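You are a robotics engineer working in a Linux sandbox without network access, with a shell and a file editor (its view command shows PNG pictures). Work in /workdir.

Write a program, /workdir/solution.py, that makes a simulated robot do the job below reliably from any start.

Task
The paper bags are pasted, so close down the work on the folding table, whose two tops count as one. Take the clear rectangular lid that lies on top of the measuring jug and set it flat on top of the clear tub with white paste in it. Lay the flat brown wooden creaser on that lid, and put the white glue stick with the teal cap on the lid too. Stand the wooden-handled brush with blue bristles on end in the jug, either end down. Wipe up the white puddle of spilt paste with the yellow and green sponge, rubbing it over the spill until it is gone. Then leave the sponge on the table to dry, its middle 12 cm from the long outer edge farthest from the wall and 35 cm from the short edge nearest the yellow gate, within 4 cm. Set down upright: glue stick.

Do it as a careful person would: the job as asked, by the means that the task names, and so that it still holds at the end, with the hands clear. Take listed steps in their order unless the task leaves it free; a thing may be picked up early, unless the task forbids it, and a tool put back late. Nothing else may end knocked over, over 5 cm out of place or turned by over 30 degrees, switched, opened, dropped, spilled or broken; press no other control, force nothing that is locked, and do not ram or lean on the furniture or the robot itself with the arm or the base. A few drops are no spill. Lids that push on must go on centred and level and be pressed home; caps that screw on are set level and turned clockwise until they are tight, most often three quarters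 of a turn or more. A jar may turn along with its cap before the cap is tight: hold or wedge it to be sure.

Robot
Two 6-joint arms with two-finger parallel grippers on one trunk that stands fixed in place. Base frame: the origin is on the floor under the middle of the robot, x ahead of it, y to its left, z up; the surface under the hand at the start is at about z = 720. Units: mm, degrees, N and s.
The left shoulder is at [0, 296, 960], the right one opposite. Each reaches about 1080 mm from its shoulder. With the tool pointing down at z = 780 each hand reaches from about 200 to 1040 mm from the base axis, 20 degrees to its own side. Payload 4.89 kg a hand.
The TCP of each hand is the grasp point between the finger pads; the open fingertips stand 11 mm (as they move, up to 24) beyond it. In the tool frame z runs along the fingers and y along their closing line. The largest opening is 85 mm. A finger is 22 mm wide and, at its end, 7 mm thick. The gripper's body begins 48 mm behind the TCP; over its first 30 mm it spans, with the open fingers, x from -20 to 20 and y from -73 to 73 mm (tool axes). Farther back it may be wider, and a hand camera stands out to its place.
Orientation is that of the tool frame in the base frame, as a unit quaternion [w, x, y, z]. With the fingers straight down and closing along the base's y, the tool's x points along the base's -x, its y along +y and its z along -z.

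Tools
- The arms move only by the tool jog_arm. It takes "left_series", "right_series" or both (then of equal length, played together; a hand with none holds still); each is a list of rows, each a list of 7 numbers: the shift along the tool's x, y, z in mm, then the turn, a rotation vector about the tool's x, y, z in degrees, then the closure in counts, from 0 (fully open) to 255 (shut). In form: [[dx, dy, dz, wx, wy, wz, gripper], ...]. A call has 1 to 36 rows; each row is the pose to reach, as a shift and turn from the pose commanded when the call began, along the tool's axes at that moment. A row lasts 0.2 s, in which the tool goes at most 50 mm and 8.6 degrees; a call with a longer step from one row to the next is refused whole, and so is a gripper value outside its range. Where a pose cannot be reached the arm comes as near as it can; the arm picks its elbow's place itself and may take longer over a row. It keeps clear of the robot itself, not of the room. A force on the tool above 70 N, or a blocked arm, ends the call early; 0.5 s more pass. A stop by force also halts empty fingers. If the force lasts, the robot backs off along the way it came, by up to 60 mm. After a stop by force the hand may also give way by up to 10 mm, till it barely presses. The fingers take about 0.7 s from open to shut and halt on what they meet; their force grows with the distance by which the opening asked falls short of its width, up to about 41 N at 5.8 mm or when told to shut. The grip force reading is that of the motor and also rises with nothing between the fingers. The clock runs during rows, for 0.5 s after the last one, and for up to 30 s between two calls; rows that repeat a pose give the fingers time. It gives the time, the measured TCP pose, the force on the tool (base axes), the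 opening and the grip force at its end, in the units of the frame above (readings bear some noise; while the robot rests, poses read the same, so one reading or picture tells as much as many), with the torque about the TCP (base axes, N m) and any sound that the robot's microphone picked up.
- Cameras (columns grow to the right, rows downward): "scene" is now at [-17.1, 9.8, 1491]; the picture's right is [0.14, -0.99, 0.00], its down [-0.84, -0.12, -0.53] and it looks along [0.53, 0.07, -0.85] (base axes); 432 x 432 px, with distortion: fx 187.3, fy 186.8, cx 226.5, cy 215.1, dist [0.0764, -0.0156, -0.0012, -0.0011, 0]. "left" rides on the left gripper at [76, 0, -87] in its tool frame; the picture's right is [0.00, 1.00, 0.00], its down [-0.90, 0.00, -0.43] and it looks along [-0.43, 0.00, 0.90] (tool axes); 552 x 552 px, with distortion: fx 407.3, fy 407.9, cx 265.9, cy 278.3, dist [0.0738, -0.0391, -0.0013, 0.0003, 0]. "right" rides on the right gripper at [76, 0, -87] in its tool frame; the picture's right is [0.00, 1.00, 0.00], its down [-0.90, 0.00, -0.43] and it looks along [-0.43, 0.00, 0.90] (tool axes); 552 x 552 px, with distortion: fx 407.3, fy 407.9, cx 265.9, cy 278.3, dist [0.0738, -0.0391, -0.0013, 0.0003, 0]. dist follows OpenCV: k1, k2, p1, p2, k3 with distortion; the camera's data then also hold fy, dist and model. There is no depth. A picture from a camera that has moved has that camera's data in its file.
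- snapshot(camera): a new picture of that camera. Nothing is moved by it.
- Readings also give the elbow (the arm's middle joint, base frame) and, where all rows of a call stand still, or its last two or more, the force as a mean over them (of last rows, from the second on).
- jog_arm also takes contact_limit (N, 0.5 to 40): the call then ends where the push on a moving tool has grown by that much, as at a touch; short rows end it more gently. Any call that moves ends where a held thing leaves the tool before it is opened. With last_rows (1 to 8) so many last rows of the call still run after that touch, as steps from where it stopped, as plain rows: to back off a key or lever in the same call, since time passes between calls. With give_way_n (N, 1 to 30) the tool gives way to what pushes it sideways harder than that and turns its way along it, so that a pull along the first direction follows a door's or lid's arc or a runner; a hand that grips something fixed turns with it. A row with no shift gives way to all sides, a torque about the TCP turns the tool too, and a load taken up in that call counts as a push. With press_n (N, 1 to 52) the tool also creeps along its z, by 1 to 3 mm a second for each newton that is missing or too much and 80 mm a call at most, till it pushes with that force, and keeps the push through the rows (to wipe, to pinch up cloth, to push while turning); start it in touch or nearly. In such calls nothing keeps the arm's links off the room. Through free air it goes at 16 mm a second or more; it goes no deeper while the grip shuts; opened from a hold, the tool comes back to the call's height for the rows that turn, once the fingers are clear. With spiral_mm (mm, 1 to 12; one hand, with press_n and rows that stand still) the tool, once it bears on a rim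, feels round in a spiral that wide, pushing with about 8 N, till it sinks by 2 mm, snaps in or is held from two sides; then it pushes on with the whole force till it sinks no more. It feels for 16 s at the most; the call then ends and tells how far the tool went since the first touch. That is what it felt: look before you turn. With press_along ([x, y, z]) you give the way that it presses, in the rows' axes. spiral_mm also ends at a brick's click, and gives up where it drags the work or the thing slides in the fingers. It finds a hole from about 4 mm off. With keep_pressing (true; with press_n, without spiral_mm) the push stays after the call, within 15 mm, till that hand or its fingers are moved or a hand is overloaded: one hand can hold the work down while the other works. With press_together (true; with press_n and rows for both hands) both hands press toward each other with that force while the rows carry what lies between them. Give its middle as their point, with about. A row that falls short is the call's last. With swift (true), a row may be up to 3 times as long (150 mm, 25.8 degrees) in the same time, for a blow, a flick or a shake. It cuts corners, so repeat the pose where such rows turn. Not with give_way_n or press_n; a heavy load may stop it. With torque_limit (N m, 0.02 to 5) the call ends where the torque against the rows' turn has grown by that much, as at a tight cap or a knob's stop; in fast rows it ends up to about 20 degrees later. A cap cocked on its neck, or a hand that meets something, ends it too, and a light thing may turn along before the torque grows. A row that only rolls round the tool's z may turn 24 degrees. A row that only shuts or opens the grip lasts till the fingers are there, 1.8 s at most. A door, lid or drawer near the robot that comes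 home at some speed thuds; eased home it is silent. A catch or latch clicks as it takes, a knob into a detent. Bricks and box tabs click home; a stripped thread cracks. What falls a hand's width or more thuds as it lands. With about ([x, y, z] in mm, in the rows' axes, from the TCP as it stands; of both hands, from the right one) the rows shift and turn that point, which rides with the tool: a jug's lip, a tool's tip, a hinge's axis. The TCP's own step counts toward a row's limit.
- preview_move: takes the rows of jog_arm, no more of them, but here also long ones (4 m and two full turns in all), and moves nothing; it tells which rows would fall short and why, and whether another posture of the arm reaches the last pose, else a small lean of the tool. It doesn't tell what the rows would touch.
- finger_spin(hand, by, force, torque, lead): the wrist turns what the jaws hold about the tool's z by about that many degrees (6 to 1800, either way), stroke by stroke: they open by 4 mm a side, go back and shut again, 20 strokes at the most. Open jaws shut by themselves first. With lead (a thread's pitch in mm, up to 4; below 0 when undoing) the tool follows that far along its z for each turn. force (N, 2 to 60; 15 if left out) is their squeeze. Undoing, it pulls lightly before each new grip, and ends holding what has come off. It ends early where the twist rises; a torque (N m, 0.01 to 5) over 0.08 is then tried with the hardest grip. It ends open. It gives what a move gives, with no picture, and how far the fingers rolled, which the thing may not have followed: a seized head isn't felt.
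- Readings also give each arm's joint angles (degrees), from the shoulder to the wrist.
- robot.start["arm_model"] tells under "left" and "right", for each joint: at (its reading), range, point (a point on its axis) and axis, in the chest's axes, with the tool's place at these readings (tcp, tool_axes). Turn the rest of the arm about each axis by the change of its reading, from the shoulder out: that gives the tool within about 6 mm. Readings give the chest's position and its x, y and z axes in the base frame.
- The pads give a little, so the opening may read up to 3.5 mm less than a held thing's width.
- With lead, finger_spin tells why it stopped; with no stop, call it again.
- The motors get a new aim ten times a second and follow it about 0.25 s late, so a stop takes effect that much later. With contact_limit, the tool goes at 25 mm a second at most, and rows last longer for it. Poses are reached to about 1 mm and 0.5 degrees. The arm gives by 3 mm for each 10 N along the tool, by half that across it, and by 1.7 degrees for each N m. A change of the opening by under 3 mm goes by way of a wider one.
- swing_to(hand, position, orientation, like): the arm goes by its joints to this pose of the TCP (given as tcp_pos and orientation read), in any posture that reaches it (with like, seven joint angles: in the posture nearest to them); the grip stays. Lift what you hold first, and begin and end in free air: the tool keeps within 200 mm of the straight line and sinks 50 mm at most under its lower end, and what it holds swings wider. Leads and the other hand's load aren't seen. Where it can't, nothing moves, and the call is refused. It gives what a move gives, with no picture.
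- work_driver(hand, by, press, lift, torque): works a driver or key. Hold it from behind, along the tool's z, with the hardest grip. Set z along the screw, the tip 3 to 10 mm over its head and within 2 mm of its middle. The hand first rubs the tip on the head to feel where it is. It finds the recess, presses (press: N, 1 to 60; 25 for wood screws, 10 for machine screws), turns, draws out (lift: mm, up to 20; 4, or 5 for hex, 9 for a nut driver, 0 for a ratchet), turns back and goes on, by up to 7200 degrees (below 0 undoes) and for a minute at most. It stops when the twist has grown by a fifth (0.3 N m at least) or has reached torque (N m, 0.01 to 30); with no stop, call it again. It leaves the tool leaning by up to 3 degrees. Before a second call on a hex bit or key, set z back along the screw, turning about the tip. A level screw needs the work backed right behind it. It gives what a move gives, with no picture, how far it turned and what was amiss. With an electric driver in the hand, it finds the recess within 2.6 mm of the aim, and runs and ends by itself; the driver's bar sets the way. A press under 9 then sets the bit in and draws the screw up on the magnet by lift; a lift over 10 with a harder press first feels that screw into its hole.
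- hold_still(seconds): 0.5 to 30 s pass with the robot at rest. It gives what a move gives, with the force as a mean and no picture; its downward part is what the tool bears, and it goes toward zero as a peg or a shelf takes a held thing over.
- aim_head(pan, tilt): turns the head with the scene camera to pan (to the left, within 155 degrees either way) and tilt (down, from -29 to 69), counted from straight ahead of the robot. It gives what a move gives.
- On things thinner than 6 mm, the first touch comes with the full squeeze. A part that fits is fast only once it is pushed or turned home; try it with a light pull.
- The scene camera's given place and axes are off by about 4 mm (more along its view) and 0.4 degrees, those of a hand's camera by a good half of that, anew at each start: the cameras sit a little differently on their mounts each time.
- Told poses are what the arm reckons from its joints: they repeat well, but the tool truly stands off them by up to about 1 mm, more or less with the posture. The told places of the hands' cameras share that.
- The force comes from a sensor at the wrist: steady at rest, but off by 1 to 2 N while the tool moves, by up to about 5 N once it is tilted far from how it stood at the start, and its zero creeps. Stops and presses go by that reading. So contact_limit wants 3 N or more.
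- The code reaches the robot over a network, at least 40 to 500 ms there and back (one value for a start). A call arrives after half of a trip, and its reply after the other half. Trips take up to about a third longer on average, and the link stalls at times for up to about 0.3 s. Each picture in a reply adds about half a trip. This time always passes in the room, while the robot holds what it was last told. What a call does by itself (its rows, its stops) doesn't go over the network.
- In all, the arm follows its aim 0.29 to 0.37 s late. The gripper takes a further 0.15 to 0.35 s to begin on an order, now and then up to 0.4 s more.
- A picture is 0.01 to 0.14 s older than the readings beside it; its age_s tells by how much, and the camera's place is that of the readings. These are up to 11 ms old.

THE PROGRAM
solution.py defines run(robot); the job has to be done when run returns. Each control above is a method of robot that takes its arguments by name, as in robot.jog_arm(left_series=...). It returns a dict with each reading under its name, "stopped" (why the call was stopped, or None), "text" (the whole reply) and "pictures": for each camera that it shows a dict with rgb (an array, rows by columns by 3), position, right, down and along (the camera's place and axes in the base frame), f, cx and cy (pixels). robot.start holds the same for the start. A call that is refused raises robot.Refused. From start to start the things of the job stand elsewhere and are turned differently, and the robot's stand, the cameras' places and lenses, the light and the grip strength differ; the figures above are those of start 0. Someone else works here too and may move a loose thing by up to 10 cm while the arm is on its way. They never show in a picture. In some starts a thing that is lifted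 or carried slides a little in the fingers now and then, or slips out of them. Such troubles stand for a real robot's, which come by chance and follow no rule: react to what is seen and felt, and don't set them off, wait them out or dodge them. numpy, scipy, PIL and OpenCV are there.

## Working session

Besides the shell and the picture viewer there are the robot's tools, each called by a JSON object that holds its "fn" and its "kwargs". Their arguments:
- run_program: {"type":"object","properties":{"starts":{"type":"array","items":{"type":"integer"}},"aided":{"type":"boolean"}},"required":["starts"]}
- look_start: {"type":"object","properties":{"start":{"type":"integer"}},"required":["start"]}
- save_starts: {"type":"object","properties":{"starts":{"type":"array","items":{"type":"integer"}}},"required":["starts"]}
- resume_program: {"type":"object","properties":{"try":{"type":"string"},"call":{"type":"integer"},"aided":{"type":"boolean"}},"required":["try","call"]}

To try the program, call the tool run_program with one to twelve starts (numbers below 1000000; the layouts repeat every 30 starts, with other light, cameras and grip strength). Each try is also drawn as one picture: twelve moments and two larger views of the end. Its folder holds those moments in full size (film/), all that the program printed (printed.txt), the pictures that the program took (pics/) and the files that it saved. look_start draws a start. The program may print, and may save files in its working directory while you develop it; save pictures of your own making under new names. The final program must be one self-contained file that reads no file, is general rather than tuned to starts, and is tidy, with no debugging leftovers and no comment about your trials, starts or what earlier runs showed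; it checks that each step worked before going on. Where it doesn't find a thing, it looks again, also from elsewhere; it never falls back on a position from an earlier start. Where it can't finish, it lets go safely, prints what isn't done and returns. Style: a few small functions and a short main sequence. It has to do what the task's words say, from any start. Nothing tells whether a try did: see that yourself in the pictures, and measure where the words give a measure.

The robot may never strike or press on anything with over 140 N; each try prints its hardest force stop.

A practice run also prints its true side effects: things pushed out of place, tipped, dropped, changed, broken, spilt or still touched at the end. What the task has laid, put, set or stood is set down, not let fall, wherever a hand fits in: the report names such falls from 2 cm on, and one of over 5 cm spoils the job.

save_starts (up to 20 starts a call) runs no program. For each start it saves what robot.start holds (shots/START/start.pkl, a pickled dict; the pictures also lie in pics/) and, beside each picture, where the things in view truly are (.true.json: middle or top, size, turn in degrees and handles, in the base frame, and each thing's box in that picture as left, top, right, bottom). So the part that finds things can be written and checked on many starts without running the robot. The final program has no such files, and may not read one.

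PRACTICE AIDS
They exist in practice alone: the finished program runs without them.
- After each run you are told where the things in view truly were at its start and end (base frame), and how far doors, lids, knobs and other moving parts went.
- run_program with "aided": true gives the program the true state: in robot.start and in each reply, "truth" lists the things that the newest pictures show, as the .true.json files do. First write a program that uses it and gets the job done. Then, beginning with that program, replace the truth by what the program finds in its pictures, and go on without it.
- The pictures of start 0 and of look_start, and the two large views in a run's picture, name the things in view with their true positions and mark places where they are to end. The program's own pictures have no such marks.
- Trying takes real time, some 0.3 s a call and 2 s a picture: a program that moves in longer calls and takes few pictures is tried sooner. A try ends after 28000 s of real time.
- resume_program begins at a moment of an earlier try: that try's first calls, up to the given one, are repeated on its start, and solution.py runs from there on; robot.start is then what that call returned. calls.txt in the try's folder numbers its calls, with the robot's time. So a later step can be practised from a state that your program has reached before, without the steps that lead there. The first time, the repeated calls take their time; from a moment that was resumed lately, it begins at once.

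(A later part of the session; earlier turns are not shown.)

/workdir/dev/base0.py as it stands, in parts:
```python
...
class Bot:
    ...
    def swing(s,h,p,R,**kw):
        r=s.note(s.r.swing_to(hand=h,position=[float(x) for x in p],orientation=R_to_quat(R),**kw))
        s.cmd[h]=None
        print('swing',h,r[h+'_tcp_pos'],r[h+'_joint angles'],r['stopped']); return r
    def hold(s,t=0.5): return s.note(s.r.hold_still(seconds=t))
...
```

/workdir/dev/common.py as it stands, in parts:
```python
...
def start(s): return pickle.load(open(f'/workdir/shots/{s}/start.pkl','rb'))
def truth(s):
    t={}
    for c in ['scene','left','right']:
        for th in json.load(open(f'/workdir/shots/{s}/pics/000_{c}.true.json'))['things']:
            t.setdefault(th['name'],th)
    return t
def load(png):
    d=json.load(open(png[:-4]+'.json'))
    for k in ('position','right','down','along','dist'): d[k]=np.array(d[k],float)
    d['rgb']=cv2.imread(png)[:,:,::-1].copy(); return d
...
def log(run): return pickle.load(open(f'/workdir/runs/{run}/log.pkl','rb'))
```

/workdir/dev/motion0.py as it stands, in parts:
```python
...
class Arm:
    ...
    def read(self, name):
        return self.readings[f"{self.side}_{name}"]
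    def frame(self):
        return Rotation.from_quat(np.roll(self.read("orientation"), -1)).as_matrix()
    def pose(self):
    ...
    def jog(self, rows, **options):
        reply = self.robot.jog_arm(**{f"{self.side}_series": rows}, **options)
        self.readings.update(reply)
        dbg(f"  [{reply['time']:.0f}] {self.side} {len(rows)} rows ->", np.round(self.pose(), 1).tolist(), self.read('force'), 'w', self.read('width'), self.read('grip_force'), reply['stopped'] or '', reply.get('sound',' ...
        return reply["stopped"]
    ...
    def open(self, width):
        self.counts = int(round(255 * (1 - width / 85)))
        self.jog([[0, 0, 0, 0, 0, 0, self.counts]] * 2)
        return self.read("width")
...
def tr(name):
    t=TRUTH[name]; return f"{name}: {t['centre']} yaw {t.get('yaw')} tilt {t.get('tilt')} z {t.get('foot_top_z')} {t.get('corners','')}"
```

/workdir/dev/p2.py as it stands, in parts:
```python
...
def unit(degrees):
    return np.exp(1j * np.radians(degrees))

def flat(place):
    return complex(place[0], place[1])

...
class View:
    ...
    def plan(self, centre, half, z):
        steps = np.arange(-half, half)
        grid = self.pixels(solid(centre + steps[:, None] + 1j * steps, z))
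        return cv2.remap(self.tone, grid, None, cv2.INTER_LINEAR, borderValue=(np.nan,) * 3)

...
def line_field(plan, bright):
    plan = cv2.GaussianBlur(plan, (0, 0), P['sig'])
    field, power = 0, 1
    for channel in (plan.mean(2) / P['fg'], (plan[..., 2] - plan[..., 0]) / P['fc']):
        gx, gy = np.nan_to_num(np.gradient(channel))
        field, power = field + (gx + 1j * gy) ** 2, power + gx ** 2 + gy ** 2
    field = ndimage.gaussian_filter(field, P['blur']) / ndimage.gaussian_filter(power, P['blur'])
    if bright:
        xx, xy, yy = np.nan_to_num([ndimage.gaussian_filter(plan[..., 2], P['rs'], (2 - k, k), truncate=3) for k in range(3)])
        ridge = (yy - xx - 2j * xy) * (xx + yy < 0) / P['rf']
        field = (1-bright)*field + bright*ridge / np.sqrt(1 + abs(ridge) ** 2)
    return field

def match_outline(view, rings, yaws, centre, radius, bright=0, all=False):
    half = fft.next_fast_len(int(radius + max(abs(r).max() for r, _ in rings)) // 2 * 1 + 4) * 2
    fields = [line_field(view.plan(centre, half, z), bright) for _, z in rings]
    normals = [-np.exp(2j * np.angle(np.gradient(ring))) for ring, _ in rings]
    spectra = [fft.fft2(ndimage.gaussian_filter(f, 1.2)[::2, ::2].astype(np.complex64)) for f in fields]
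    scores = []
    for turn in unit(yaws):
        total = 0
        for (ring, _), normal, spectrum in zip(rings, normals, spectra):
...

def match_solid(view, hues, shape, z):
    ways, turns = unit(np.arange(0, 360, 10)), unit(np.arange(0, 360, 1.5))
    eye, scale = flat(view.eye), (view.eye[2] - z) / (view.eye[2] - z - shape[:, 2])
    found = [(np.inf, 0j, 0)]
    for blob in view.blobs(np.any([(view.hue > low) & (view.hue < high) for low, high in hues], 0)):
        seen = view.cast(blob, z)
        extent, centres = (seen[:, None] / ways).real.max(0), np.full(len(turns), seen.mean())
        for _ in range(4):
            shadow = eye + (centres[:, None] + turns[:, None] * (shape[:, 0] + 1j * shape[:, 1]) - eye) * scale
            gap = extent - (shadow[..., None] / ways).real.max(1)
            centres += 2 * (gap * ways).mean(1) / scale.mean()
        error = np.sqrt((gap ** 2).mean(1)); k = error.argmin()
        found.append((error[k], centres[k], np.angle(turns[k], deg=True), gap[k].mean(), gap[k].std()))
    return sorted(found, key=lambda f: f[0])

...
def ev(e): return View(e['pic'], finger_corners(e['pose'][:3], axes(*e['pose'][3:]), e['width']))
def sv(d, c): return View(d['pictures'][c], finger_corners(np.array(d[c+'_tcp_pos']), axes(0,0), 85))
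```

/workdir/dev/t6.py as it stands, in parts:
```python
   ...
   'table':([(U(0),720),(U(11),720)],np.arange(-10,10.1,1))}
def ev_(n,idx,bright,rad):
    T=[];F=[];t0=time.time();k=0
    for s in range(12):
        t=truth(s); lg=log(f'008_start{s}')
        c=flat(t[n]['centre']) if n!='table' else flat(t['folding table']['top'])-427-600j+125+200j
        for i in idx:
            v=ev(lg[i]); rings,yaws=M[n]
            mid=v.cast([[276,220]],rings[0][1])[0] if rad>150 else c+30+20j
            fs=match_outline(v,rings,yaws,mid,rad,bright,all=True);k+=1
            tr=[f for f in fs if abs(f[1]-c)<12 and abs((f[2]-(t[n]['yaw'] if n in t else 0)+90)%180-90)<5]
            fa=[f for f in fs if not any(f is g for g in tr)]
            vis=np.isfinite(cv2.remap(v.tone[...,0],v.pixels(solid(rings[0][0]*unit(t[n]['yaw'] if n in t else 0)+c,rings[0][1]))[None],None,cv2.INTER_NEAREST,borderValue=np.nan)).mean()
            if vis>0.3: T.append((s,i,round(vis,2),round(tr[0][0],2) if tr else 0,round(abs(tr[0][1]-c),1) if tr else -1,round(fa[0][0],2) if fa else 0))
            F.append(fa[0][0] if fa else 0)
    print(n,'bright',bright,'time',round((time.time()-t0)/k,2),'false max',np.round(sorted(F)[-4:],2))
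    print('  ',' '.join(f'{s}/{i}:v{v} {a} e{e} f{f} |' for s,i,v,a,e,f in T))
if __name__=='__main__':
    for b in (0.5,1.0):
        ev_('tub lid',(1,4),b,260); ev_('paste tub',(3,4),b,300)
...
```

View /workdir/dev/a.png

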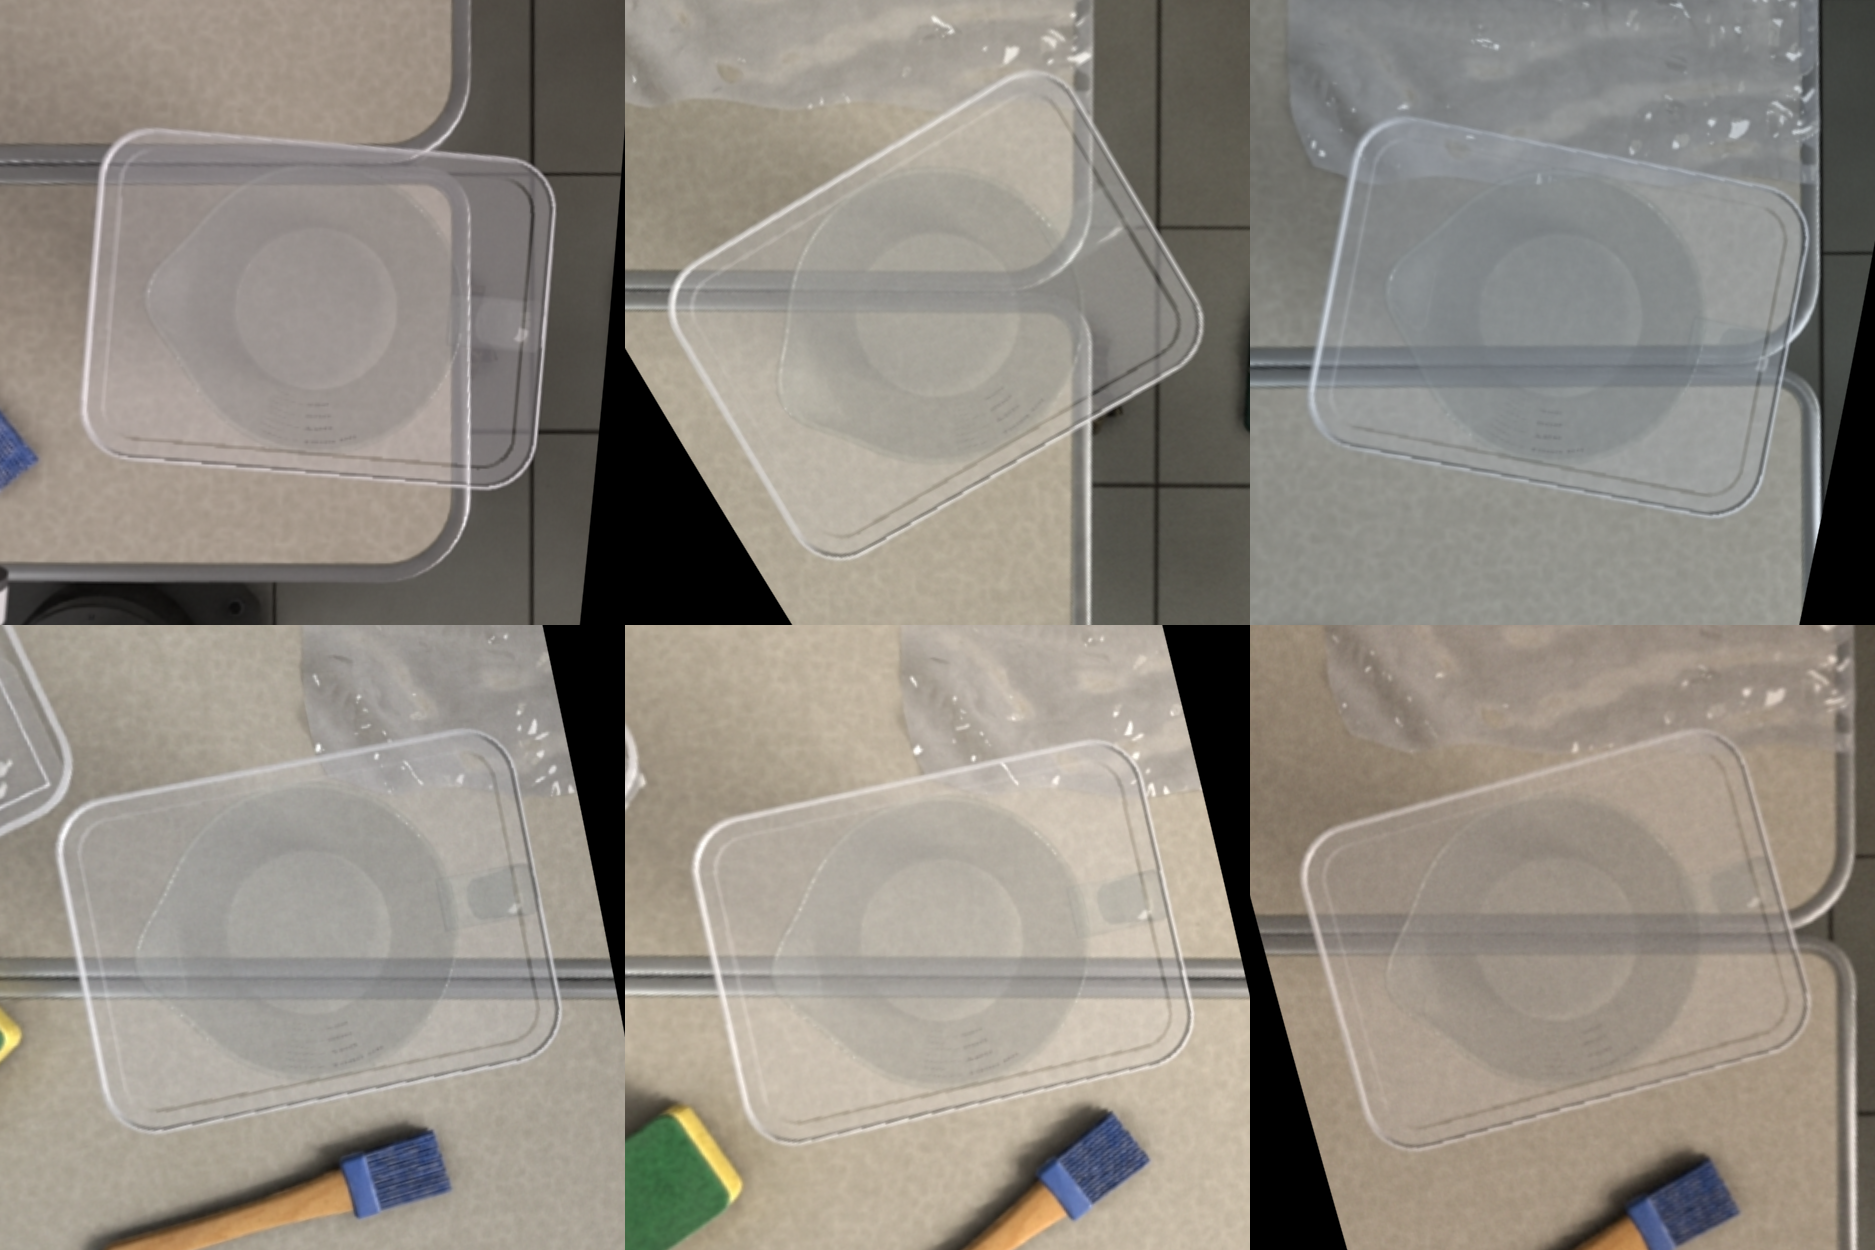

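```bash
cd /workdir/dev && python - <<'E'
s=open('p2.py').read()
a=s.index('def match_outline'); b=s.index('def match_solid')
s=s[:a]+'''def match_outline(view, rings, yaws, centre, radius, bright=0, all=False, share=0.85):
    half = 2 * fft.next_fast_len(int(radius + max(abs(ring).max() for ring, _ in rings)) // 2 + 4)
    fields = [line_field(view.plan(centre, half, z), bright) for _, z in rings]
    normals = [-np.exp(2j * np.angle(np.gradient(ring))) for ring, _ in rings]
    scores = np.zeros((len(yaws), half, half))
    for (ring, _), normal, field in zip(rings, normals, fields):
        spectrum = fft.fft2(ndimage.gaussian_filter(np.nan_to_num(field), 1.2)[::2, ::2].astype(np.complex64))
        for score, turn in zip(scores, unit(yaws)):
            stamp, at = np.zeros_like(spectrum), np.round(ring * turn / 2)
            np.add.at(stamp, (at.real.astype(int), at.imag.astype(int)), normal * turn ** 2)
            score += fft.ifft2(spectrum * fft.fft2(stamp).conj()).real
    steps = np.arange(-half, half, 2)
    best = scores.max(0) * (np.hypot(steps[:, None], steps) <= radius)
    peaks = np.argwhere(best == ndimage.maximum_filter(best, 5))

    def support(q):
        turn, parts = unit(q[2]), []
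        for (ring, _), normal, field in zip(rings, normals, fields):
            at = ring * turn * (1 + 0.025 * np.tanh(q[3] / 3)) + flat(q) + half * (1 + 1j)
            parts.append((ndimage.map_coordinates(field, [at.real, at.imag], order=1) / (normal * turn ** 2)).real)
        return np.concatenate(parts)
    found = []
    for i, j in peaks[np.argsort(-best[tuple(peaks.T)])[:4]]:
        q = np.array([steps[i], steps[j], yaws[scores[:, i, j].argmax()], 0.0])
        q = optimize.minimize(lambda q: -np.nansum(support(q)), q, method="Nelder-Mead", options=dict(initial_simplex=np.vstack([q, q + np.eye(4)]), xatol=0.1, fatol=0.2)).x
        along = support(q); seen = along[~np.isnan(along)]
        if len(seen) > share * len(along):
            stretch = ndimage.uniform_filter1d(seen, 15, mode="wrap")
            found.append((np.sort(stretch)[:len(seen) // 2].mean(), centre + flat(q), q[2], seen.mean(), 0.025 * np.tanh(q[3] / 3)))
    found.sort(key=lambda f: -f[0])
    return found

'''+s[b:]
s=s.replace("    return field\n\ndef match_outline","    return np.where(np.isnan(plan[..., 0]), np.nan, field)\n\ndef match_outline")
open('p2.py','w').write(s)
s=open('t6.py').read()
s=s.replace("for b in (0.5,1.0)","for b in (0.5,)").replace("if vis>0.3","if vis>0.8").replace("round(abs(tr[0][1]-c),1) if tr else -1","f'{abs(tr[0][1]-c):.1f} s{100*tr[0][4]:.1f}' if tr else -1")
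s=s.replace("def ev_(","M['jug']=([(59*unit(np.arange(0,360,2.)),865),(47*unit(np.arange(0,360,2.5)),722)],np.zeros(1))\ndef ev_(")
s=s.replace("t=truth(s); lg","t=truth(s); t['jug']=dict(t['tub lid'],yaw=0); lg").replace("and abs((f[2]","and (n=='jug' or abs((f[2]").replace("%180-90)<5]","%180-90)<5)]")
s+="    ev_('jug',(5,),0,120)\n"
open('t6.py','w').write(s)
E
time python t6.py
```

```text
tub lid bright 0.5 time 0.54 false max [0.59 0.61 0.64 0.65]
   0/1:v1.0 0.78 e4.7 s0.5 f0.26 | 1/1:v1.0 0.88 e3.2 s-0.5 f0.61 | 2/1:v1.0 0.8 e2.9 s-0.8 f0.55 | 3/1:v1.0 0.82 e0.5 s-0.7 f0.36 | 4/1:v0.82 0 e-1 f0.65 | 5/1:v1.0 0.84 e0.5 s0.3 f0.35 | 6/1:v1.0 0.81 e4.5 s-2.1 f0.51 | 7/4:v1.0 0.77 e2.9 s-0.0 f0.01 | 8/4:v1.0 0.84 e1.3 s0.3 f0.04 | 9/1:v1.0 0.81 e4.1 s-0.5 f0 | 10/1:v1.0 0.79 e2.4 s0.5 f0.08 | 11/1:v1.0 0.84 e4.6 s-0.7 f0 |
paste tub bright 0.5 time 0.66 false max [0.23 0.23 0.23 0.28]
   0/3:v1.0 0.91 e4.5 s-0.2 f0.06 | 0/4:v1.0 0.93 e4.4 s-0.5 f0.17 | 1/3:v1.0 0.89 e3.5 s0.2 f0.18 | 1/4:v1.0 0.92 e4.0 s-0.5 f0.21 | 2/3:v1.0 0.86 e5.0 s0.4 f0.23 | 2/4:v1.0 0.96 e2.6 s-0.6 f0.22 | 3/3:v1.0 0 e-1 f0.17 | 3/4:v1.0 0.84 e3.0 s1.5 f0.1 | 4/3:v1.0 0.78 e5.3 s-0.2 f0.03 | 4/4:v1.0 0.95 e2.0 s0.1 f0.23 | 5/3:v1.0 0.89 e1.4 s-1.1 f0 | 5/4:v1.0 0.95 e0.7 s-0.3 f0.07 | 6/4:v1.0 0.94 e1.4 s-0.9 f0.07 | 7/3:v1.0 0.83 e1.1 s0.4 f0.21 | 7/4:v1.0 0.9 e4.2 s1.3 f0.28 | 8/3:v1.0 0.78 e3.8 s-0.3 f0.09 | 8/4:v1.0 0.9 e2.9 s0.1 f0.23 | 9/3:v1.0 0.93 e3.6 s0.0 f0.15 | 9/4:v1.0 0.95 e2.1 s-0.6 f0.19 | 10/3:v1.0 0.81 e1.3 s-0.2 f0.1 | 10/4:v1.0 0.94 e2.9 s-0.2 f0.09 | 11/3:v1.0 0.77 e1.7 s-0.4 f0.2 | 11/4:v1.0 0.93 e5.1 s-1.5 f0.16 |
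tub lid bright 0.5 time 0.23 false max [0.09 0.09 0.16 0.27]
   0/5:v1.0 0.79 e3.4 s1.1 f0.02 | 1/5:v1.0 0.86 e2.5 s-0.1 f0.16 | 2/5:v1.0 0.84 e2.7 s-0.6 f0.27 | 3/5:v1.0 0.62 e3.9 s0.0 f0.06 | 4/5:v1.0 0.79 e2.6 s1.4 f0.09 | 5/5:v1.0 0.84 e0.5 s0.3 f0.07 | 6/5:v1.0 0.85 e1.5 s-0.0 f0.04 | 7/5:v1.0 0.83 e2.5 s2.4 f0.09 | 8/5:v1.0 0.79 e3.6 s0.8 f-0.03 | 9/5:v1.0 0.83 e4.2 s-0.1 f0.07 | 10/5:v1.0 0.82 e2.5 s1.1 f0.06 | 11/5:v1.0 0.78 e3.6 s-0.6 f0.09 |
paste tub bright 0.5 time 0.2 false max [0.17 0.17 0.18 0.31]
   0/6:v1.0 0.95 e3.3 s0.3 f0.14 | 1/6:v1.0 0.95 e2.6 s-0.8 f0.18 | 2/6:v1.0 0.96 e2.6 s-1.3 f0.31 | 3/6:v1.0 0.94 e1.5 s1.5 f0.05 | 4/6:v1.0 0.96 e2.1 s1.1 f0.17 | 5/6:v1.0 0.95 e0.7 s-0.2 f0.07 | 6/6:v1.0 0.96 e1.2 s-0.9 f-0.01 | 7/6:v1.0 0.96 e4.5 s2.1 f0.13 | 8/6:v1.0 0.94 e2.5 s-0.1 f0.17 | 9/6:v1.0 0.96 e1.5 s-0.7 f0.13 | 10/6:v1.0 0.96 e1.9 s0.3 f0.06 | 11/6:v1.0 0.96 e2.8 s-1.5 f0.12 |
table bright 0 time 1.06 false max [0.5  0.52 0.55 0.71]
   0/1:v1.0 0.67 e4.4 s0.4 f0.34 | 1/1:v1.0 0.68 e3.4 s-0.8 f0.5 | 2/1:v0.94 0.59 e1.7 s-0.8 f0.4 | 3/1:v0.94 0.61 e2.5 s0.7 f0.41 | 4/1:v1.0 0.86 e3.3 s0.9 f0.55 | 5/1:v1.0 0.67 e1.3 s-0.5 f0.47 | 6/1:v0.94 0.58 e2.3 s-0.9 f0.34 | 7/1:v1.0 0.83 e5.1 s0.4 f0.52 | 8/1:v0.89 0.85 e2.3 s-0.2 f0.45 | 9/1:v1.0 0.86 e2.0 s0.1 f0.44 | 10/1:v1.0 0.63 e2.4 s0.3 f0.27 | 11/1:v1.0 0.76 e4.2 s-0.9 f0.71 |
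jug bright 0 time 0.17 false max [0.04 0.04 0.07 0.08]
   0/5:v1.0 0.24 e3.9 s2.5 f0.07 | 1/5:v1.0 0.48 e3.3 s2.1 f0.04 | 2/5:v1.0 0.33 e2.4 s0.6 f0.04 | 3/5:v1.0 0.25 e1.5 s2.5 f0.0 | 4/5:v1.0 0.22 e1.9 s1.1 f0.04 | 5/5:v1.0 0.28 e0.7 s1.5 f0.03 | 6/5:v1.0 0.22 e1.3 s1.4 f0.08 | 7/5:v1.0 0.24 e4.1 s2.5 f0.04 | 8/5:v1.0 0.23 e2.3 s1.8 f0.04 | 9/5:v1.0 0.24 e3.6 s0.8 f0.04 | 10/5:v1.0 0.26 e3.8 s1.8 f0.04 | 11/5:v1.0 0.22 e3.8 s0.5 f-0.03 |
real	0m49.384s
user	0m45.879s
sys	0m4.142s
```

```bash
cd /workdir && cut -c1-230 runs/009_start0/debug.txt
```

```text
  [3] left 12 rows -> [429.5, 429.4, 1080.1, 0.0, 0.0] [-0.1, -0.3, -0.2] w 85.2 0.0  
  [6] right 12 rows -> [613.9, -313.7, 1069.8, 66.9, -13.0] [0.2, 0.3, 0.4] w 85.2 0.1  
lid plan (np.float64(55.66), array([ 533.16718453, -338.60247665,  891.66761841,   67.        ,
          0.        ]), array([638.07849268, 132.51549986, 800.16761841,   7.        ,
         0.        ]))
  [9] right 7 rows -> [534.2, -339.0, 951.7, 67.3, 0.2] [0.3, 0.0, 0.5] w 25.7 0.0  
  [11] right 3 rows -> [532.8, -338.7, 897.7, 66.8, -0.2] [-0.1, 0.6, 0.3] w 25.7 0.1  
  [13] right 11 rows -> [533.1, -338.8, 891.6, 66.8, -0.2] [-0.1, 0.1, 0.7] w 25.7 0.0 stopped in row 9 (right hand): the force on the tool changed by as much as was asked; the commanded pose now lies on the row's line, as far alo
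  [14] right 2 rows -> [533.1, -338.8, 891.6, 66.8, -0.2] [-0.5, 0.3, 0.7] w 25.7 0.0  
  [16] right 2 rows -> [533.1, -338.8, 891.9, 66.8, -0.2] [-0.2, 0.2, 1.5] w 2.4 34.2  
tub lid: [594.0, -364.0, 869.0] yaw 67.0 tilt 0 z [865.0, 872.0] 
  [18] right 4 rows -> [533.8, -338.6, 926.5, 66.8, 0.3] [0.1, 0.0, 0.2] w 2.4 34.6  
  [23] right 20 rows -> [635.8, 132.6, 899.1, 7.2, 0.2] [0.1, -0.1, 0.4] w 2.4 34.9  
tub lid: [644.0, 68.0, 876.0] yaw 7.0 tilt 0 z [872.0, 880.0]  paste tub: [646.0, 68.0, 747.0] yaw -173.0 tilt 0 z [720.0, 773.0] 
  [25] right 4 rows -> [638.5, 133.1, 808.0, 7.2, 0.3] [0.3, -0.5, 0.8] w 2.4 35.7  
  [28] right 12 rows -> [638.2, 133.1, 800.4, 6.7, -0.2] [0.4, 0.4, 1.2] w 2.4 35.0 stopped in row 10 (right hand): the force on the tool changed by as much as was asked; the commanded pose now lies on the row's line, as far along
tub lid: [646.0, 68.0, 777.0] yaw 7.0 tilt 0 z [773.0, 781.0] 
  [30] right 2 rows -> [638.2, 133.1, 800.6, 6.7, -0.2] [0.3, 0.0, 0.7] w 13.9 0.0  
  [31] right 2 rows -> [638.0, 132.0, 840.2, 6.7, -0.2] [0.3, 0.4, 0.1] w 13.9 0.1  
  [33] right 5 rows -> [700.6, 74.7, 954.7, 7.1, -12.7] [0.8, 0.4, 0.9] w 85.2 0.0  
tub lid: [646.0, 67.0, 777.0] yaw 7.0 tilt 0 z [773.0, 780.0]  paste tub: [646.0, 68.0, 747.0] yaw -173.0 tilt 0 z [720.0, 773.0] 
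  [37] right 17 rows -> [430.3, -430.2, 1081.9, 0.0, -0.3] [0.3, 0.1, 0.6] w 85.2 0.1  
  [40] left 12 rows -> [679.9, 219.7, 902.7, -5.9, -13.0] [-0.5, 0.0, 0.2] w 85.2 0.0  
  [44] left 13 rows -> [616.3, 211.5, 807.6, 65.6, -0.3] [-0.5, 0.0, 0.5] w 85.2 0.0  
  [46] left 3 rows -> [617.2, 211.5, 749.3, 65.6, 0.1] [-0.2, -0.2, 0.7] w 85.2 0.0  
  [48] left 5 rows -> [617.1, 211.4, 737.9, 65.1, 0.1] [-0.4, 0.3, 0.7] w 85.2 0.0  
  [50] left 2 rows -> [617.1, 211.4, 738.1, 65.1, 0.1] [-0.2, 0.2, 0.9] w 66.5 40.4  
wooden creaser: [626.0, 226.0, 724.0] yaw 30.0 tilt 0 z [720.0, 729.0] 
  [52] left 5 rows -> [615.7, 211.4, 837.4, 65.6, 0.1] [-0.6, 0.5, 0.4] w 66.5 41.0  
wooden creaser: [622.0, 230.0, 824.0] yaw 29.0 tilt 1 z [819.0, 829.0] 
  [55] left 11 rows -> [598.9, 63.3, 844.7, 7.0, -0.0] [-0.5, -0.2, 0.2] w 65.5 37.5  
  [57] left 2 rows -> [599.3, 64.3, 801.8, 7.0, 0.1] [-0.2, -0.3, 0.2] w 65.5 37.2  
  [59] left 12 rows -> [599.3, 63.4, 796.4, 7.0, 0.0] [-0.2, 0.1, 1.8] w 65.5 37.2 stopped in row 8 (left hand): the force on the tool changed by as much as was asked; the commanded pose now lies on the row's line, as far along as
  [61] left 2 rows -> [599.3, 63.4, 796.4, 7.0, 0.0] [-0.4, -0.2, 0.4] w 79.9 0.1  
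  [62] left 4 rows -> [598.3, 63.4, 896.2, 7.0, 0.0] [-0.6, -0.7, 0.3] w 79.9 0.1  
wooden creaser: [619.0, 67.0, 781.0] yaw -31.0 tilt 0 z [776.0, 785.0]  tub lid: [646.0, 67.0, 777.0] yaw 7.0 tilt 0 z [773.0, 780.0] 
  [66] left 12 rows -> [876.8, 259.5, 953.2, -2.0, -3.1] [0.0, 0.0, 0.2] w 85.2 0.1  
  [68] left 5 rows -> [854.5, 259.9, 873.1, -1.9, 0.0] [-0.3, -0.2, 0.4] w 85.2 0.1  
  [71] left 6 rows -> [854.4, 259.8, 803.0, -1.9, 0.0] [-0.6, -0.2, 0.6] w 85.2 0.0  
  [73] left 2 rows -> [854.4, 259.9, 803.2, -1.9, 0.0] [-0.6, -0.1, 0.7] w 24.7 41.1  
glue stick: [854.0, 260.0, 768.0] yaw 28.0 tilt 0 z [720.0, 817.0] 
  [75] left 5 rows -> [853.5, 259.8, 902.8, -1.4, 0.1] [-0.3, -0.4, -0.2] w 24.7 40.9  
glue stick: [853.0, 260.0, 868.0] yaw 28.0 tilt 0 z [820.0, 917.0] 
  [78] left 12 rows -> [696.7, 74.0, 889.1, -18.1, -0.3] [-0.1, 0.0, 0.5] w 24.7 41.1  
  [80] left 2 rows -> [698.1, 74.0, 867.6, -18.1, 0.1] [-0.3, -0.1, 0.4] w 24.5 40.8  
  [82] left 12 rows -> [698.0, 73.4, 859.2, -18.1, 0.3] [-0.3, 0.0, 1.0] w 24.5 40.6 stopped in row 10 (left hand): the force on the tool changed by as much as was asked; the commanded pose now lies on the row's line, as far along
  [84] left 2 rows -> [698.0, 73.5, 859.3, -17.6, 0.3] [-0.3, -0.1, -0.1] w 60.0 0.0  
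  [86] left 3 rows -> [697.9, 73.5, 929.4, -17.6, 0.1] [-0.3, -0.7, 0.2] w 60.0 0.0  
  [87] left 3 rows -> [749.0, 56.0, 974.9, -18.2, -12.7] [-0.1, 0.2, 0.3] w 85.2 0.0  
glue stick: [698.0, 73.0, 825.0] yaw 12.0 tilt 0 z [776.0, 873.0]  tub lid: [646.0, 67.0, 777.0] yaw 7.0 tilt 0 z [773.0, 780.0] 
  [91] left 15 rows -> [429.9, 428.8, 1081.3, 0.2, -0.2] [-0.1, -0.7, 0.4] w 85.2 0.1  
  [94] right 9 rows -> [645.9, -370.4, 1043.1, -8.5, -13.1] [1.0, 0.2, 0.6] w 85.2 0.0  
  [97] right 10 rows -> [608.2, -99.9, 954.3, 18.5, -12.6] [0.9, 0.8, 1.5] w 85.2 0.0  
  [100] right 7 rows -> [631.6, -68.6, 827.4, 31.7, -30.1] [1.3, 0.1, 1.0] w 40.1 0.1  
  [102] right 3 rows -> [631.5, -70.1, 755.3, 31.7, -30.1] [1.6, 0.0, 0.6] w 40.1 0.0  
  [105] right 12 rows -> [631.2, -69.8, 744.8, 32.3, -30.2] [1.5, -0.2, 1.6] w 40.1 0.0 stopped in row 11 (right hand): the force on the tool changed by as much as was asked; the commanded pose now lies on the row's line, as far a
  [106] right 2 rows -> [631.3, -69.7, 746.7, 32.3, -30.2] [1.5, -0.5, 0.5] w 40.1 0.0  
  [108] right 2 rows -> [631.3, -69.7, 746.7, 32.3, -30.2] [1.4, -0.2, 0.7] w 17.5 40.7  
paste brush: [557.0, -116.0, 726.0] yaw -148.0 tilt 0 z [720.0, 731.0] 
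  [110] right 9 rows -> [630.8, -69.6, 926.9, 32.3, -30.0] [1.5, 0.0, 0.2] w 17.5 41.2  
paste brush: [556.0, -116.0, 906.0] yaw -148.0 tilt 0 z [900.0, 911.0] 
  [116] right 20 rows -> [570.2, -361.2, 1085.2, -8.5, 60.0] [-3.6, -4.2, -1.7] w 17.5 40.7  
paste brush: [592.0, -365.0, 997.0] yaw -8.0 tilt 90 z [894.0, 1101.0] 
  [118] right 5 rows -> [570.7, -361.0, 926.2, -8.5, 60.0] [-3.2, -3.9, -1.3] w 17.5 40.7  
  [121] right 15 rows -> [570.7, -361.1, 914.7, -8.5, 60.0] [-2.4, -4.4, -1.0] w 17.5 40.8 stopped in row 12 (right hand): the force on the tool changed by as much as was asked; the commanded pose now lies on the row's line, as fa
paste brush: [593.0, -364.0, 827.0] yaw -9.0 tilt 90 z [724.0, 930.0] 
  [124] right 8 rows -> [630.5, -369.5, 913.6, -8.0, 41.9] [-1.6, -2.2, 1.8] w 17.5 41.0  
paste brush: [624.0, -368.0, 824.0] yaw 171.0 tilt 72 z [724.0, 924.0] 
  [126] right 2 rows -> [630.1, -369.3, 912.9, -8.0, 41.9] [-2.1, -2.4, -0.4] w 50.4 0.0  
  [128] right 5 rows -> [590.3, -364.0, 1007.0, -8.0, 41.9] [-2.1, -2.4, -0.7] w 50.4 0.1  
  [130] right 8 rows -> [646.5, -371.6, 1043.5, -8.2, -12.8] [0.2, -0.5, 0.3] w 85.2 0.0  
paste brush: [627.0, -369.0, 823.0] yaw 172.0 tilt 70 z [724.0, 922.0]  measuring jug: [598.0, -350.0, 792.0] yaw 67.0 tilt 0 z [720.0, 865.0] 
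  [133] right 9 rows -> [429.8, -428.9, 1080.1, -0.2, -0.2] [0.2, -0.3, -0.1] w 85.2 0.0  
  [136] left 11 rows -> [527.9, 191.2, 898.3, -11.3, -12.7] [0.0, 0.1, 0.3] w 85.2 0.0  
  [139] left 11 rows -> [429.3, -35.5, 914.1, -37.6, -13.4] [0.2, 0.3, 0.4] w 85.2 0.0  
  [143] left 12 rows -> [385.0, -2.0, 833.3, -101.0, -0.0] [0.4, -0.6, 0.4] w 85.2 0.1  
  [145] left 7 rows -> [385.5, -2.6, 754.4, -101.0, -0.0] [-0.3, 0.0, 0.8] w 85.2 0.0  
  [147] left 2 rows -> [385.7, -2.5, 755.6, -101.1, 0.2] [-0.4, 0.3, 3.9] w 50.4 5.4  
sponge: [385.0, -2.0, 736.0] yaw None tilt None z None [[423.0, 36.0, 723.0], [364.0, 48.0, 723.0], [347.0, -40.0, 737.0], [406.0, -52.0, 723.0]]
  [149] left 4 rows -> [384.2, -1.7, 812.5, -100.5, 0.1] [-0.2, -0.1, -0.1] w 49.9 4.2  
sponge: [384.0, -2.0, 789.0] yaw None tilt None z None [[423.0, 36.0, 777.0], [362.0, 47.0, 776.0], [346.0, -39.0, 776.0], [407.0, -50.0, 777.0]]
  [153] left 16 rows -> [475.9, 202.3, 774.4, 0.0, 0.0] [0.1, 0.2, 0.2] w 49.9 3.9  
  [154] left 2 rows -> [474.9, 201.3, 760.2, -0.1, 0.1] [-0.3, -0.2, 0.5] w 49.9 4.3  
  [156] left 11 rows -> [475.0, 201.8, 757.5, -0.1, 0.1] [-0.4, -0.5, 2.2] w 49.9 4.6 stopped in row 6 (left hand): the force on the tool changed by as much as was asked; the commanded pose now lies on the row's line, as far along
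  [162] left 23 rows -> [475.3, 203.8, 753.0, -0.0, -0.2] [0.8, 3.1, 5.4] w 50.4 5.8  
sponge: [384.0, -2.0, 789.0] yaw None tilt None z None [[423.0, 36.0, 777.0], [362.0, 47.0, 776.0], [346.0, -39.0, 776.0], [407.0, -50.0, 777.0]]
  [163] left 5 rows -> [474.9, 291.2, 885.3, -0.1, -10.2] [-0.5, -0.1, -0.3] w 49.9 4.1  
sponge: [471.0, 291.0, 862.0] yaw None tilt None z None [[517.0, 262.0, 866.0], [516.0, 321.0, 867.0], [425.0, 322.0, 857.0], [426.0, 260.0, 857.0]]
  [166] left 6 rows -> [474.4, 202.2, 777.2, -0.0, 0.1] [-0.5, -0.1, -0.1] w 49.9 4.3  
  [167] left 2 rows -> [475.2, 202.2, 763.4, -0.0, 0.2] [-0.4, -0.2, 0.1] w 49.9 4.3  
  [169] left 11 rows -> [475.1, 202.3, 757.6, -0.0, 0.2] [0.2, -0.2, 2.6] w 49.9 4.7 stopped in row 9 (left hand): the force on the tool changed by as much as was asked; the commanded pose now lies on the row's line, as far along 
  [175] left 23 rows -> [475.8, 202.7, 753.7, -0.0, -0.2] [1.1, 3.0, 5.2] w 50.4 6.3  
sponge: [471.0, 291.0, 862.0] yaw None tilt None z None [[517.0, 262.0, 866.0], [516.0, 321.0, 867.0], [425.0, 322.0, 857.0], [426.0, 260.0, 857.0]]
  [177] left 5 rows -> [474.4, 291.2, 885.1, 0.0, -10.2] [-0.3, -0.1, -1.1] w 49.9 3.5  
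sponge: [471.0, 291.0, 862.0] yaw None tilt None z None [[517.0, 262.0, 866.0], [516.0, 321.0, 867.0], [425.0, 322.0, 857.0], [426.0, 260.0, 857.0]]
  [179] left 6 rows -> [475.1, 201.5, 777.9, 0.0, 0.1] [-0.4, -0.2, 0.0] w 49.9 4.2  
  [180] left 2 rows -> [475.4, 201.6, 763.3, 0.0, 0.1] [0.1, 0.3, -0.2] w 49.9 4.0  
  [182] left 10 rows -> [475.2, 202.2, 758.0, 0.0, 0.1] [-0.1, 0.1, 1.5] w 49.9 4.5 stopped in row 7 (left hand): the force on the tool changed by as much as was asked; the commanded pose now lies on the row's line, as far along a
  [188] left 23 rows -> [475.5, 203.0, 753.6, -0.0, -0.2] [0.8, 2.7, 4.9] w 50.4 5.6  
sponge: [471.0, 291.0, 862.0] yaw None tilt None z None [[517.0, 262.0, 866.0], [516.0, 321.0, 867.0], [425.0, 322.0, 857.0], [426.0, 260.0, 857.0]]
  [190] left 5 rows -> [474.1, 291.4, 885.3, 0.0, -9.8] [-0.6, -0.3, -0.4] w 49.9 4.1  
sponge: [471.0, 292.0, 862.0] yaw None tilt None z None [[517.0, 262.0, 866.0], [516.0, 321.0, 867.0], [425.0, 322.0, 857.0], [426.0, 260.0, 857.0]]
  [193] left 12 rows -> [454.3, -99.9, 783.8, -0.1, -0.5] [0.2, 0.2, 0.6] w 49.9 3.6  
  [194] left 2 rows -> [454.2, -100.1, 761.8, 0.3, 0.2] [-0.3, 0.5, -0.3] w 49.9 4.2  
  [196] left 12 rows -> [454.4, -100.2, 758.0, 0.3, 0.2] [-0.6, -0.2, 1.8] w 49.9 5.3 stopped in row 7 (left hand): the force on the tool changed by as much as was asked; the commanded pose now lies on the row's line, as far along
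  [198] left 2 rows -> [454.4, -100.1, 758.1, 0.3, 0.2] [-0.3, -0.1, 0.2] w 85.2 0.2  
  [200] left 4 rows -> [454.8, -99.8, 857.6, 0.3, 0.2] [-0.3, 0.0, 0.0] w 85.2 0.0  
  [202] left 7 rows -> [494.8, -135.7, 952.3, -41.3, -13.3] [0.5, 0.7, -0.1] w 85.2 0.1  
sponge: [455.0, -100.0, 736.0] yaw None tilt None z None [[500.0, -129.0, 737.0], [500.0, -69.0, 723.0], [410.0, -70.0, 723.0], [411.0, -130.0, 723.0]]
  [205] left 9 rows -> [528.9, 190.8, 898.2, -11.2, -12.9] [-0.5, 0.4, -0.1] w 85.2 0.0  
  [208] left 11 rows -> [429.5, 429.4, 1079.6, 0.2, -0.0] [-0.6, -0.3, 0.2] w 85.2 0.2  
```

```bash
cd /workdir/dev && cat > sol.py <<'E'
"""Closes down the paper-bag work: lid on the tub, creaser and glue stick on the lid, brush in the jug,
spill wiped up, sponge laid out to dry.

Lengths are in mm and angles in degrees. A point in plan is a complex number x + iy. A pose is
[x, y, z, yaw, pitch]. A hand's own frame has z toward the wrist and y along the closing line, so at
yaw 0 and pitch 0 it points down, and pitch swings its fingers forward.
"""
from collections import namedtuple
from dataclasses import dataclass
from itertools import product

import cv2
import numpy as np
from scipy import fft, ndimage, optimize
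from scipy.spatial.transform import Rotation

TABLE = 720.0
TUB_RIM = TABLE + 53
LID_FLOOR = TUB_RIM + 3.5
JUG_FLOOR = TABLE + 4
JUG_RIM = TABLE + 145
PAPER_TOP = TABLE + 130
FREE_AIR = TABLE + 255
TABLE_SIZE = 854 + 1200j
DRYING_SPOT = 120 + 350j
CAMERA = np.array([-76.0, 0.0, 87.0])
STATIONS = (520 - 300j, 690 - 110j, 520 + 170j, 770 + 300j)
TRIES = 6


class Mishap(Exception):
    """Something went wrong that another try may mend."""


class Stuck(Exception):
    """Something went wrong that another try will not mend."""


# Geometry

def unit(angle):
    return np.exp(1j * np.radians(angle))


def wrap(angle, period=360):
    return (angle + period / 2) % period - period / 2


def flat(points):
    return points[..., 0] + 1j * points[..., 1]


def solid(xy, z):
    xy, z = np.broadcast_arrays(xy, z)
    return np.stack([xy.real, xy.imag, z], -1)


def pose_at(xy, z, yaw=0.0, pitch=0.0):
    return np.array([xy.real, xy.imag, z, yaw, pitch], float)


def raised(pose, height):
    return pose + [0, 0, height, 0, 0]


def axes(pose):
    a, b = unit(pose[3:])
    return np.array([[a.real * b.real, -a.imag, -a.real * b.imag],
                     [a.imag * b.real, a.real, -a.imag * b.imag],
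                     [b.imag, 0, b.real]])


def placed(pose, points):
    """Takes points from the frame of a pose into the base frame."""
    return pose[:3] + np.asarray(points) @ axes(pose).T


def anchored(point, target):
    """The pose, turned like the target, whose own point lies at the target."""
    return np.r_[placed(target, -np.asarray(point)), target[3:]]


def within(pose, xy):
    """Takes points in plan into the frame of a level pose."""
    return (xy - flat(pose)) / unit(pose[3])


def resampled(ring, step):
    ring = np.r_[ring, ring[0]]
    run = np.r_[0, np.cumsum(abs(np.diff(ring)))]
    return np.interp(np.arange(0, run[-1], step), run, ring)


def rounded(length, width, radius, step=2.0):
    turn = unit(np.arange(90.5, 450))
    corners = (length / 2 - radius) * np.sign(turn.real) + 1j * (width / 2 - radius) * np.sign(turn.imag)
    return resampled(corners + radius * turn, step)


def circle(radius, step=2.0):
    return rounded(2 * radius, 2 * radius, radius, step)


def prism(outline, *heights):
    return np.vstack([solid(outline, z) for z in heights])


def tip(opening):
    """How far the fingertips stand beyond the TCP."""
    return np.sqrt(57.15 ** 2 - (opening / 2 - 6.4) ** 2) - 33.1


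def hand_boxes(opening):
    """Opposite corners of each finger's pad and knuckle, then of the palm, the wrist and the camera."""
    y, z = opening / 2, -tip(opening)
    finger = np.array([[[-12, y, z], [12, y + 9, z + 38]], [[-20, y, z + 38], [20, y + 30, 60]]])
    body = [[[-20, -70, 48], [20, 70, 78]], [[-45, -50, 78], [45, 50, 250]], [[-100, -25, 65], [-40, 25, 115]]]
    return np.concatenate([finger, finger * [1, -1, 1], body])


def clearance(cloud, pose, boxes):
    """How far a cloud of points keeps from boxes that ride with a pose; below 0 it reaches into them."""
    local = ((cloud - pose[:3]) @ axes(pose))[:, None]
    return (abs(local - boxes.mean(1)) - np.ptp(boxes, axis=1) / 2).max(2).min(initial=np.inf)


# The things

Grip = namedtuple("Grip", "pose cost")
Sighting = namedtuple("Sighting", "score form pose")


@dataclass(eq=False)
class Form:
    """One way in which a thing can rest, in its own frame, whose origin is on what carries it."""
    outline: np.ndarray
    height: float
    levels: tuple = (TABLE,)     # heights at which it may rest
    yaws: range = range(0, 360, 2)
    rings: tuple = ()            # a colourless thing is known by these (line, height) ...
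    shine: float = 0.0           # ... the more so where they are bright ...
    quality: float = 0.45        # ... if they stand out this well
    hues: tuple = ()             # a coloured thing is known by these ranges of hue ...
    marks: np.ndarray = None     # ... on a body with these corners ...
    pale: tuple = None           # ... and perhaps a white spot here
    grips: tuple = ()
    width: float = 0.0           # between the pads while it is held
    opening: float = 85.0
    soft: bool = False
    thin: bool = False           # is taken with the fingertips down on what it lies on
    foot: tuple = None           # the end to stand it on, if it is to be turned up


def grips(width, spots, depth, yaws, pitches, cost=0):
    """Hand poses whose pads, shut to a width, close on a spot with their lowest corner at a depth."""
    found = []
    for spot, yaw, pitch in product(spots, yaws, pitches):
        lean = unit(pitch).imag
        tips = pose_at(spot + 12 * lean * unit(yaw), depth + 11 * abs(lean), yaw, pitch)
        found.append(Grip(anchored([0, 0, -tip(width)], tips), cost + abs(pitch - pitches[0]) * 4))
    return found


def table_form():
    """The right-hand end of the front top, with its rail; the origin is 125 + 150i from the outer corner."""
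    rails = [rounded(250 - 2 * inset, 1200 - 2 * inset, 42 - inset, 3) + 450j for inset in (0, 11)]
    return Form(None, 0, yaws=range(-12, 13), rings=[(rail[rail.imag < 150], 0) for rail in rails], quality=0.35)


def creaser_form(side):
    outline = np.array([-24 + 33j, 4 + 34j, 26 + 33j, 37 + 25j, 42 + 13j, 38 - 1j, 28 - 15j, 13 - 24j, -10 - 33j, -26 - 35j])
    outline = outline.real + 1j * side * outline.imag
    across = grips(67, [-15 - 1j * side], 0.5, (0, 180), (0, 10, -10, 20, -20))
    lengthwise = grips(67, [8 + 12j * side], 0.5, (90, 270), (0, 15, -15), cost=600)
    return Form(outline, 9, (TABLE, LID_FLOOR), hues=[(303, 335)], marks=prism(outline * 0.96, 0, 6),
                grips=across + lengthwise, width=67, thin=True)


def glue_forms():
    ring = circle(11.5, 6)
    lying_cap = np.vstack([np.c_[np.full(len(ring), x), ring.real, ring.imag + 12.5] for x in (9, 47)])
    common = dict(levels=(TABLE, LID_FLOOR), hues=[(158, 190)], width=25, opening=55)
    return [Form(circle(12.5, 8), 97, yaws=range(1), marks=prism(ring, 58, 95),
                 grips=grips(25, [0], 59, range(0, 360, 15), (0, 15, 30)), **common),
            Form(rounded(97, 25, 1, 8), 25, marks=lying_cap, pale=(-15, 0, 20), foot=(-48.5, 0, 12.5),
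                 grips=grips(25, [26], 3, (0,), (-45, -35)), **common)]


def sponge_form(width, height):
    outline = rounded(96, width, 10, 8)
    return Form(outline, height, yaws=range(0, 180, 2), hues=[(192, 288)], marks=prism(outline, 4, height),
                grips=grips(0.73 * width, [0], height - 22, (0, 180), (0,)), width=0.73 * width, soft=True)


def brush_form():
    outline = np.array([103 + 7j, -50 + 17j, -103 + 17j, -103 - 17j, -50 - 17j, 103 - 7j])
    holds = grips(17, [82], 1, (0,), (-30, -15, -45)) + grips(17, [66], 1, (0,), (-30, -15, -45), cost=80)
    return Form(outline, 11, hues=[(95, 140), (292, 325)], marks=prism(outline, 2, 9), foot=(-103, 0, 5.5),
                grips=holds, width=17, opening=44, thin=True)


FORMS = {
    "table": [table_form()],
    "tub": [Form(rounded(172, 127, 29, 10), 53, yaws=range(0, 180, 3), rings=[(rounded(172, 127, 29), 53)], shine=0.5)],
    "lid": [Form(rounded(183, 133, 22, 10), 7, (JUG_RIM, TUB_RIM, TABLE), range(0, 180, 3),
                 rings=[(rounded(181.5, 132, 21), 6.5)], shine=0.5,
                 grips=grips(2.4, [65j, -65j], 3.8, (0, 180), (0,)), width=2.4, opening=26, thin=True)],
    "jug": [Form(circle(85, 10), 145, yaws=range(1), rings=[(circle(59.5), 145), (circle(48), 2)], quality=0.13)],
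    "creaser": [creaser_form(1), creaser_form(-1)],
    "glue stick": glue_forms(),
    "brush": [brush_form()],
    "sponge": [sponge_form(66, 35), sponge_form(36, 65)],
}
HOSTS = {"lid": "tub", "creaser": "lid", "glue stick": "lid", "brush": "jug"}


def cloud(sighting):
    """Points that fill the room a thing takes up, down to the table."""
    ring = resampled(sighting.form.outline, 12) * unit(sighting.pose[3])
    heights = np.arange(sighting.pose[2] + sighting.form.height, TABLE, -25)
    return prism(flat(sighting.pose) + np.r_[ring, ring[::2] / 2, 0], *heights)


# Seeing

class View:
    """A picture from a hand's camera, tied to the room."""

    def __init__(self, picture, fingers):
        self.eye = np.asarray(picture["position"], float)
        self.axes = np.array([picture[key] for key in ("right", "down", "along")], float)
        self.lens = np.array([[picture["f"], 0, picture["cx"]], [0, picture["fy"], picture["cy"]], [0, 0, 1]])
        self.distortion = np.asarray(picture["dist"], float)
        self.tone = np.log(cv2.GaussianBlur(picture["rgb"].astype(np.float32), (0, 0), 0.6) + 8)
        red, green, blue = np.moveaxis(self.tone, 2, 0)
        tint, lit = red - green + 1j * (blue - green), green >= np.median(green)
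        tint -= np.median(tint.real[lit]) + 1j * np.median(tint.imag[lit])
        self.hue = np.where((abs(tint) > 0.19) & (green > 3.3), np.angle(tint, deg=True) % 360, 0)
        hidden = np.pad(np.zeros(np.subtract(green.shape, 2), np.uint8), 1, constant_values=1)
        for corners in fingers:
            cv2.fillConvexPoly(hidden, cv2.convexHull(self.pixels(corners).astype(np.int32)), 1)
        self.tone[hidden > 0] = np.nan
        self.cut = ndimage.binary_dilation(hidden, iterations=4)

    def pixels(self, points):
        local = (points - self.eye) @ self.axes.T
        x, y = np.moveaxis(np.clip(local[..., :2] / np.maximum(local[..., 2:], 1e-3), -1.2, 1.2), -1, 0)
        k1, k2, p1, p2, k3 = self.distortion
        r = np.minimum(x * x + y * y, 1.3)
        gain = 1 + r * (k1 + r * (k2 + r * k3))
        bent = [x * gain + 2 * p1 * x * y + p2 * (r + 2 * x * x), y * gain + p1 * (r + 2 * y * y) + 2 * p2 * x * y]
        return (np.stack(bent, -1) * np.diag(self.lens)[:2] + self.lens[:2, 2]).astype(np.float32)

    def cast(self, pixels, z):
        """Where the rays through pixels meet a level."""
        straight = cv2.undistortPoints(np.asarray(pixels, float).reshape(-1, 1, 2), self.lens, self.distortion)[:, 0]
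        rays = np.c_[straight, np.ones(len(straight))] @ self.axes
        return flat(self.eye) + flat(rays) * (z - self.eye[2]) / np.minimum(rays[:, 2], -0.05)

    def tones(self, xy, z):
        """Log colours of a 2-D array of points on a level; NaN where they are out of sight."""
        return cv2.remap(self.tone, self.pixels(solid(xy, z)), None, cv2.INTER_LINEAR, borderValue=(np.nan,) * 3)

    def blobs(self, hues):
        """The borders of the patches that have these hues, as pixels."""
        mask = np.any([(self.hue > low) & (self.hue < high) for low, high in hues], 0)
        mask = ndimage.binary_opening(ndimage.binary_closing(mask, iterations=2))
        borders = cv2.findContours(mask.astype(np.uint8), cv2.RETR_EXTERNAL, cv2.CHAIN_APPROX_NONE)[0]
        return [border[:, 0] for border in borders if len(border) > 40]


def grid(centre, half, step=1):
    steps = np.arange(-half, half, step)
    return centre + steps[:, None] + 1j * steps


def line_field(tones, shine):
    """For each point, how clearly a line runs through it (0 to 1), at twice the angle of its normal."""
    tones = cv2.GaussianBlur(tones, (0, 0), 0.8)
    field, power = 0, 1
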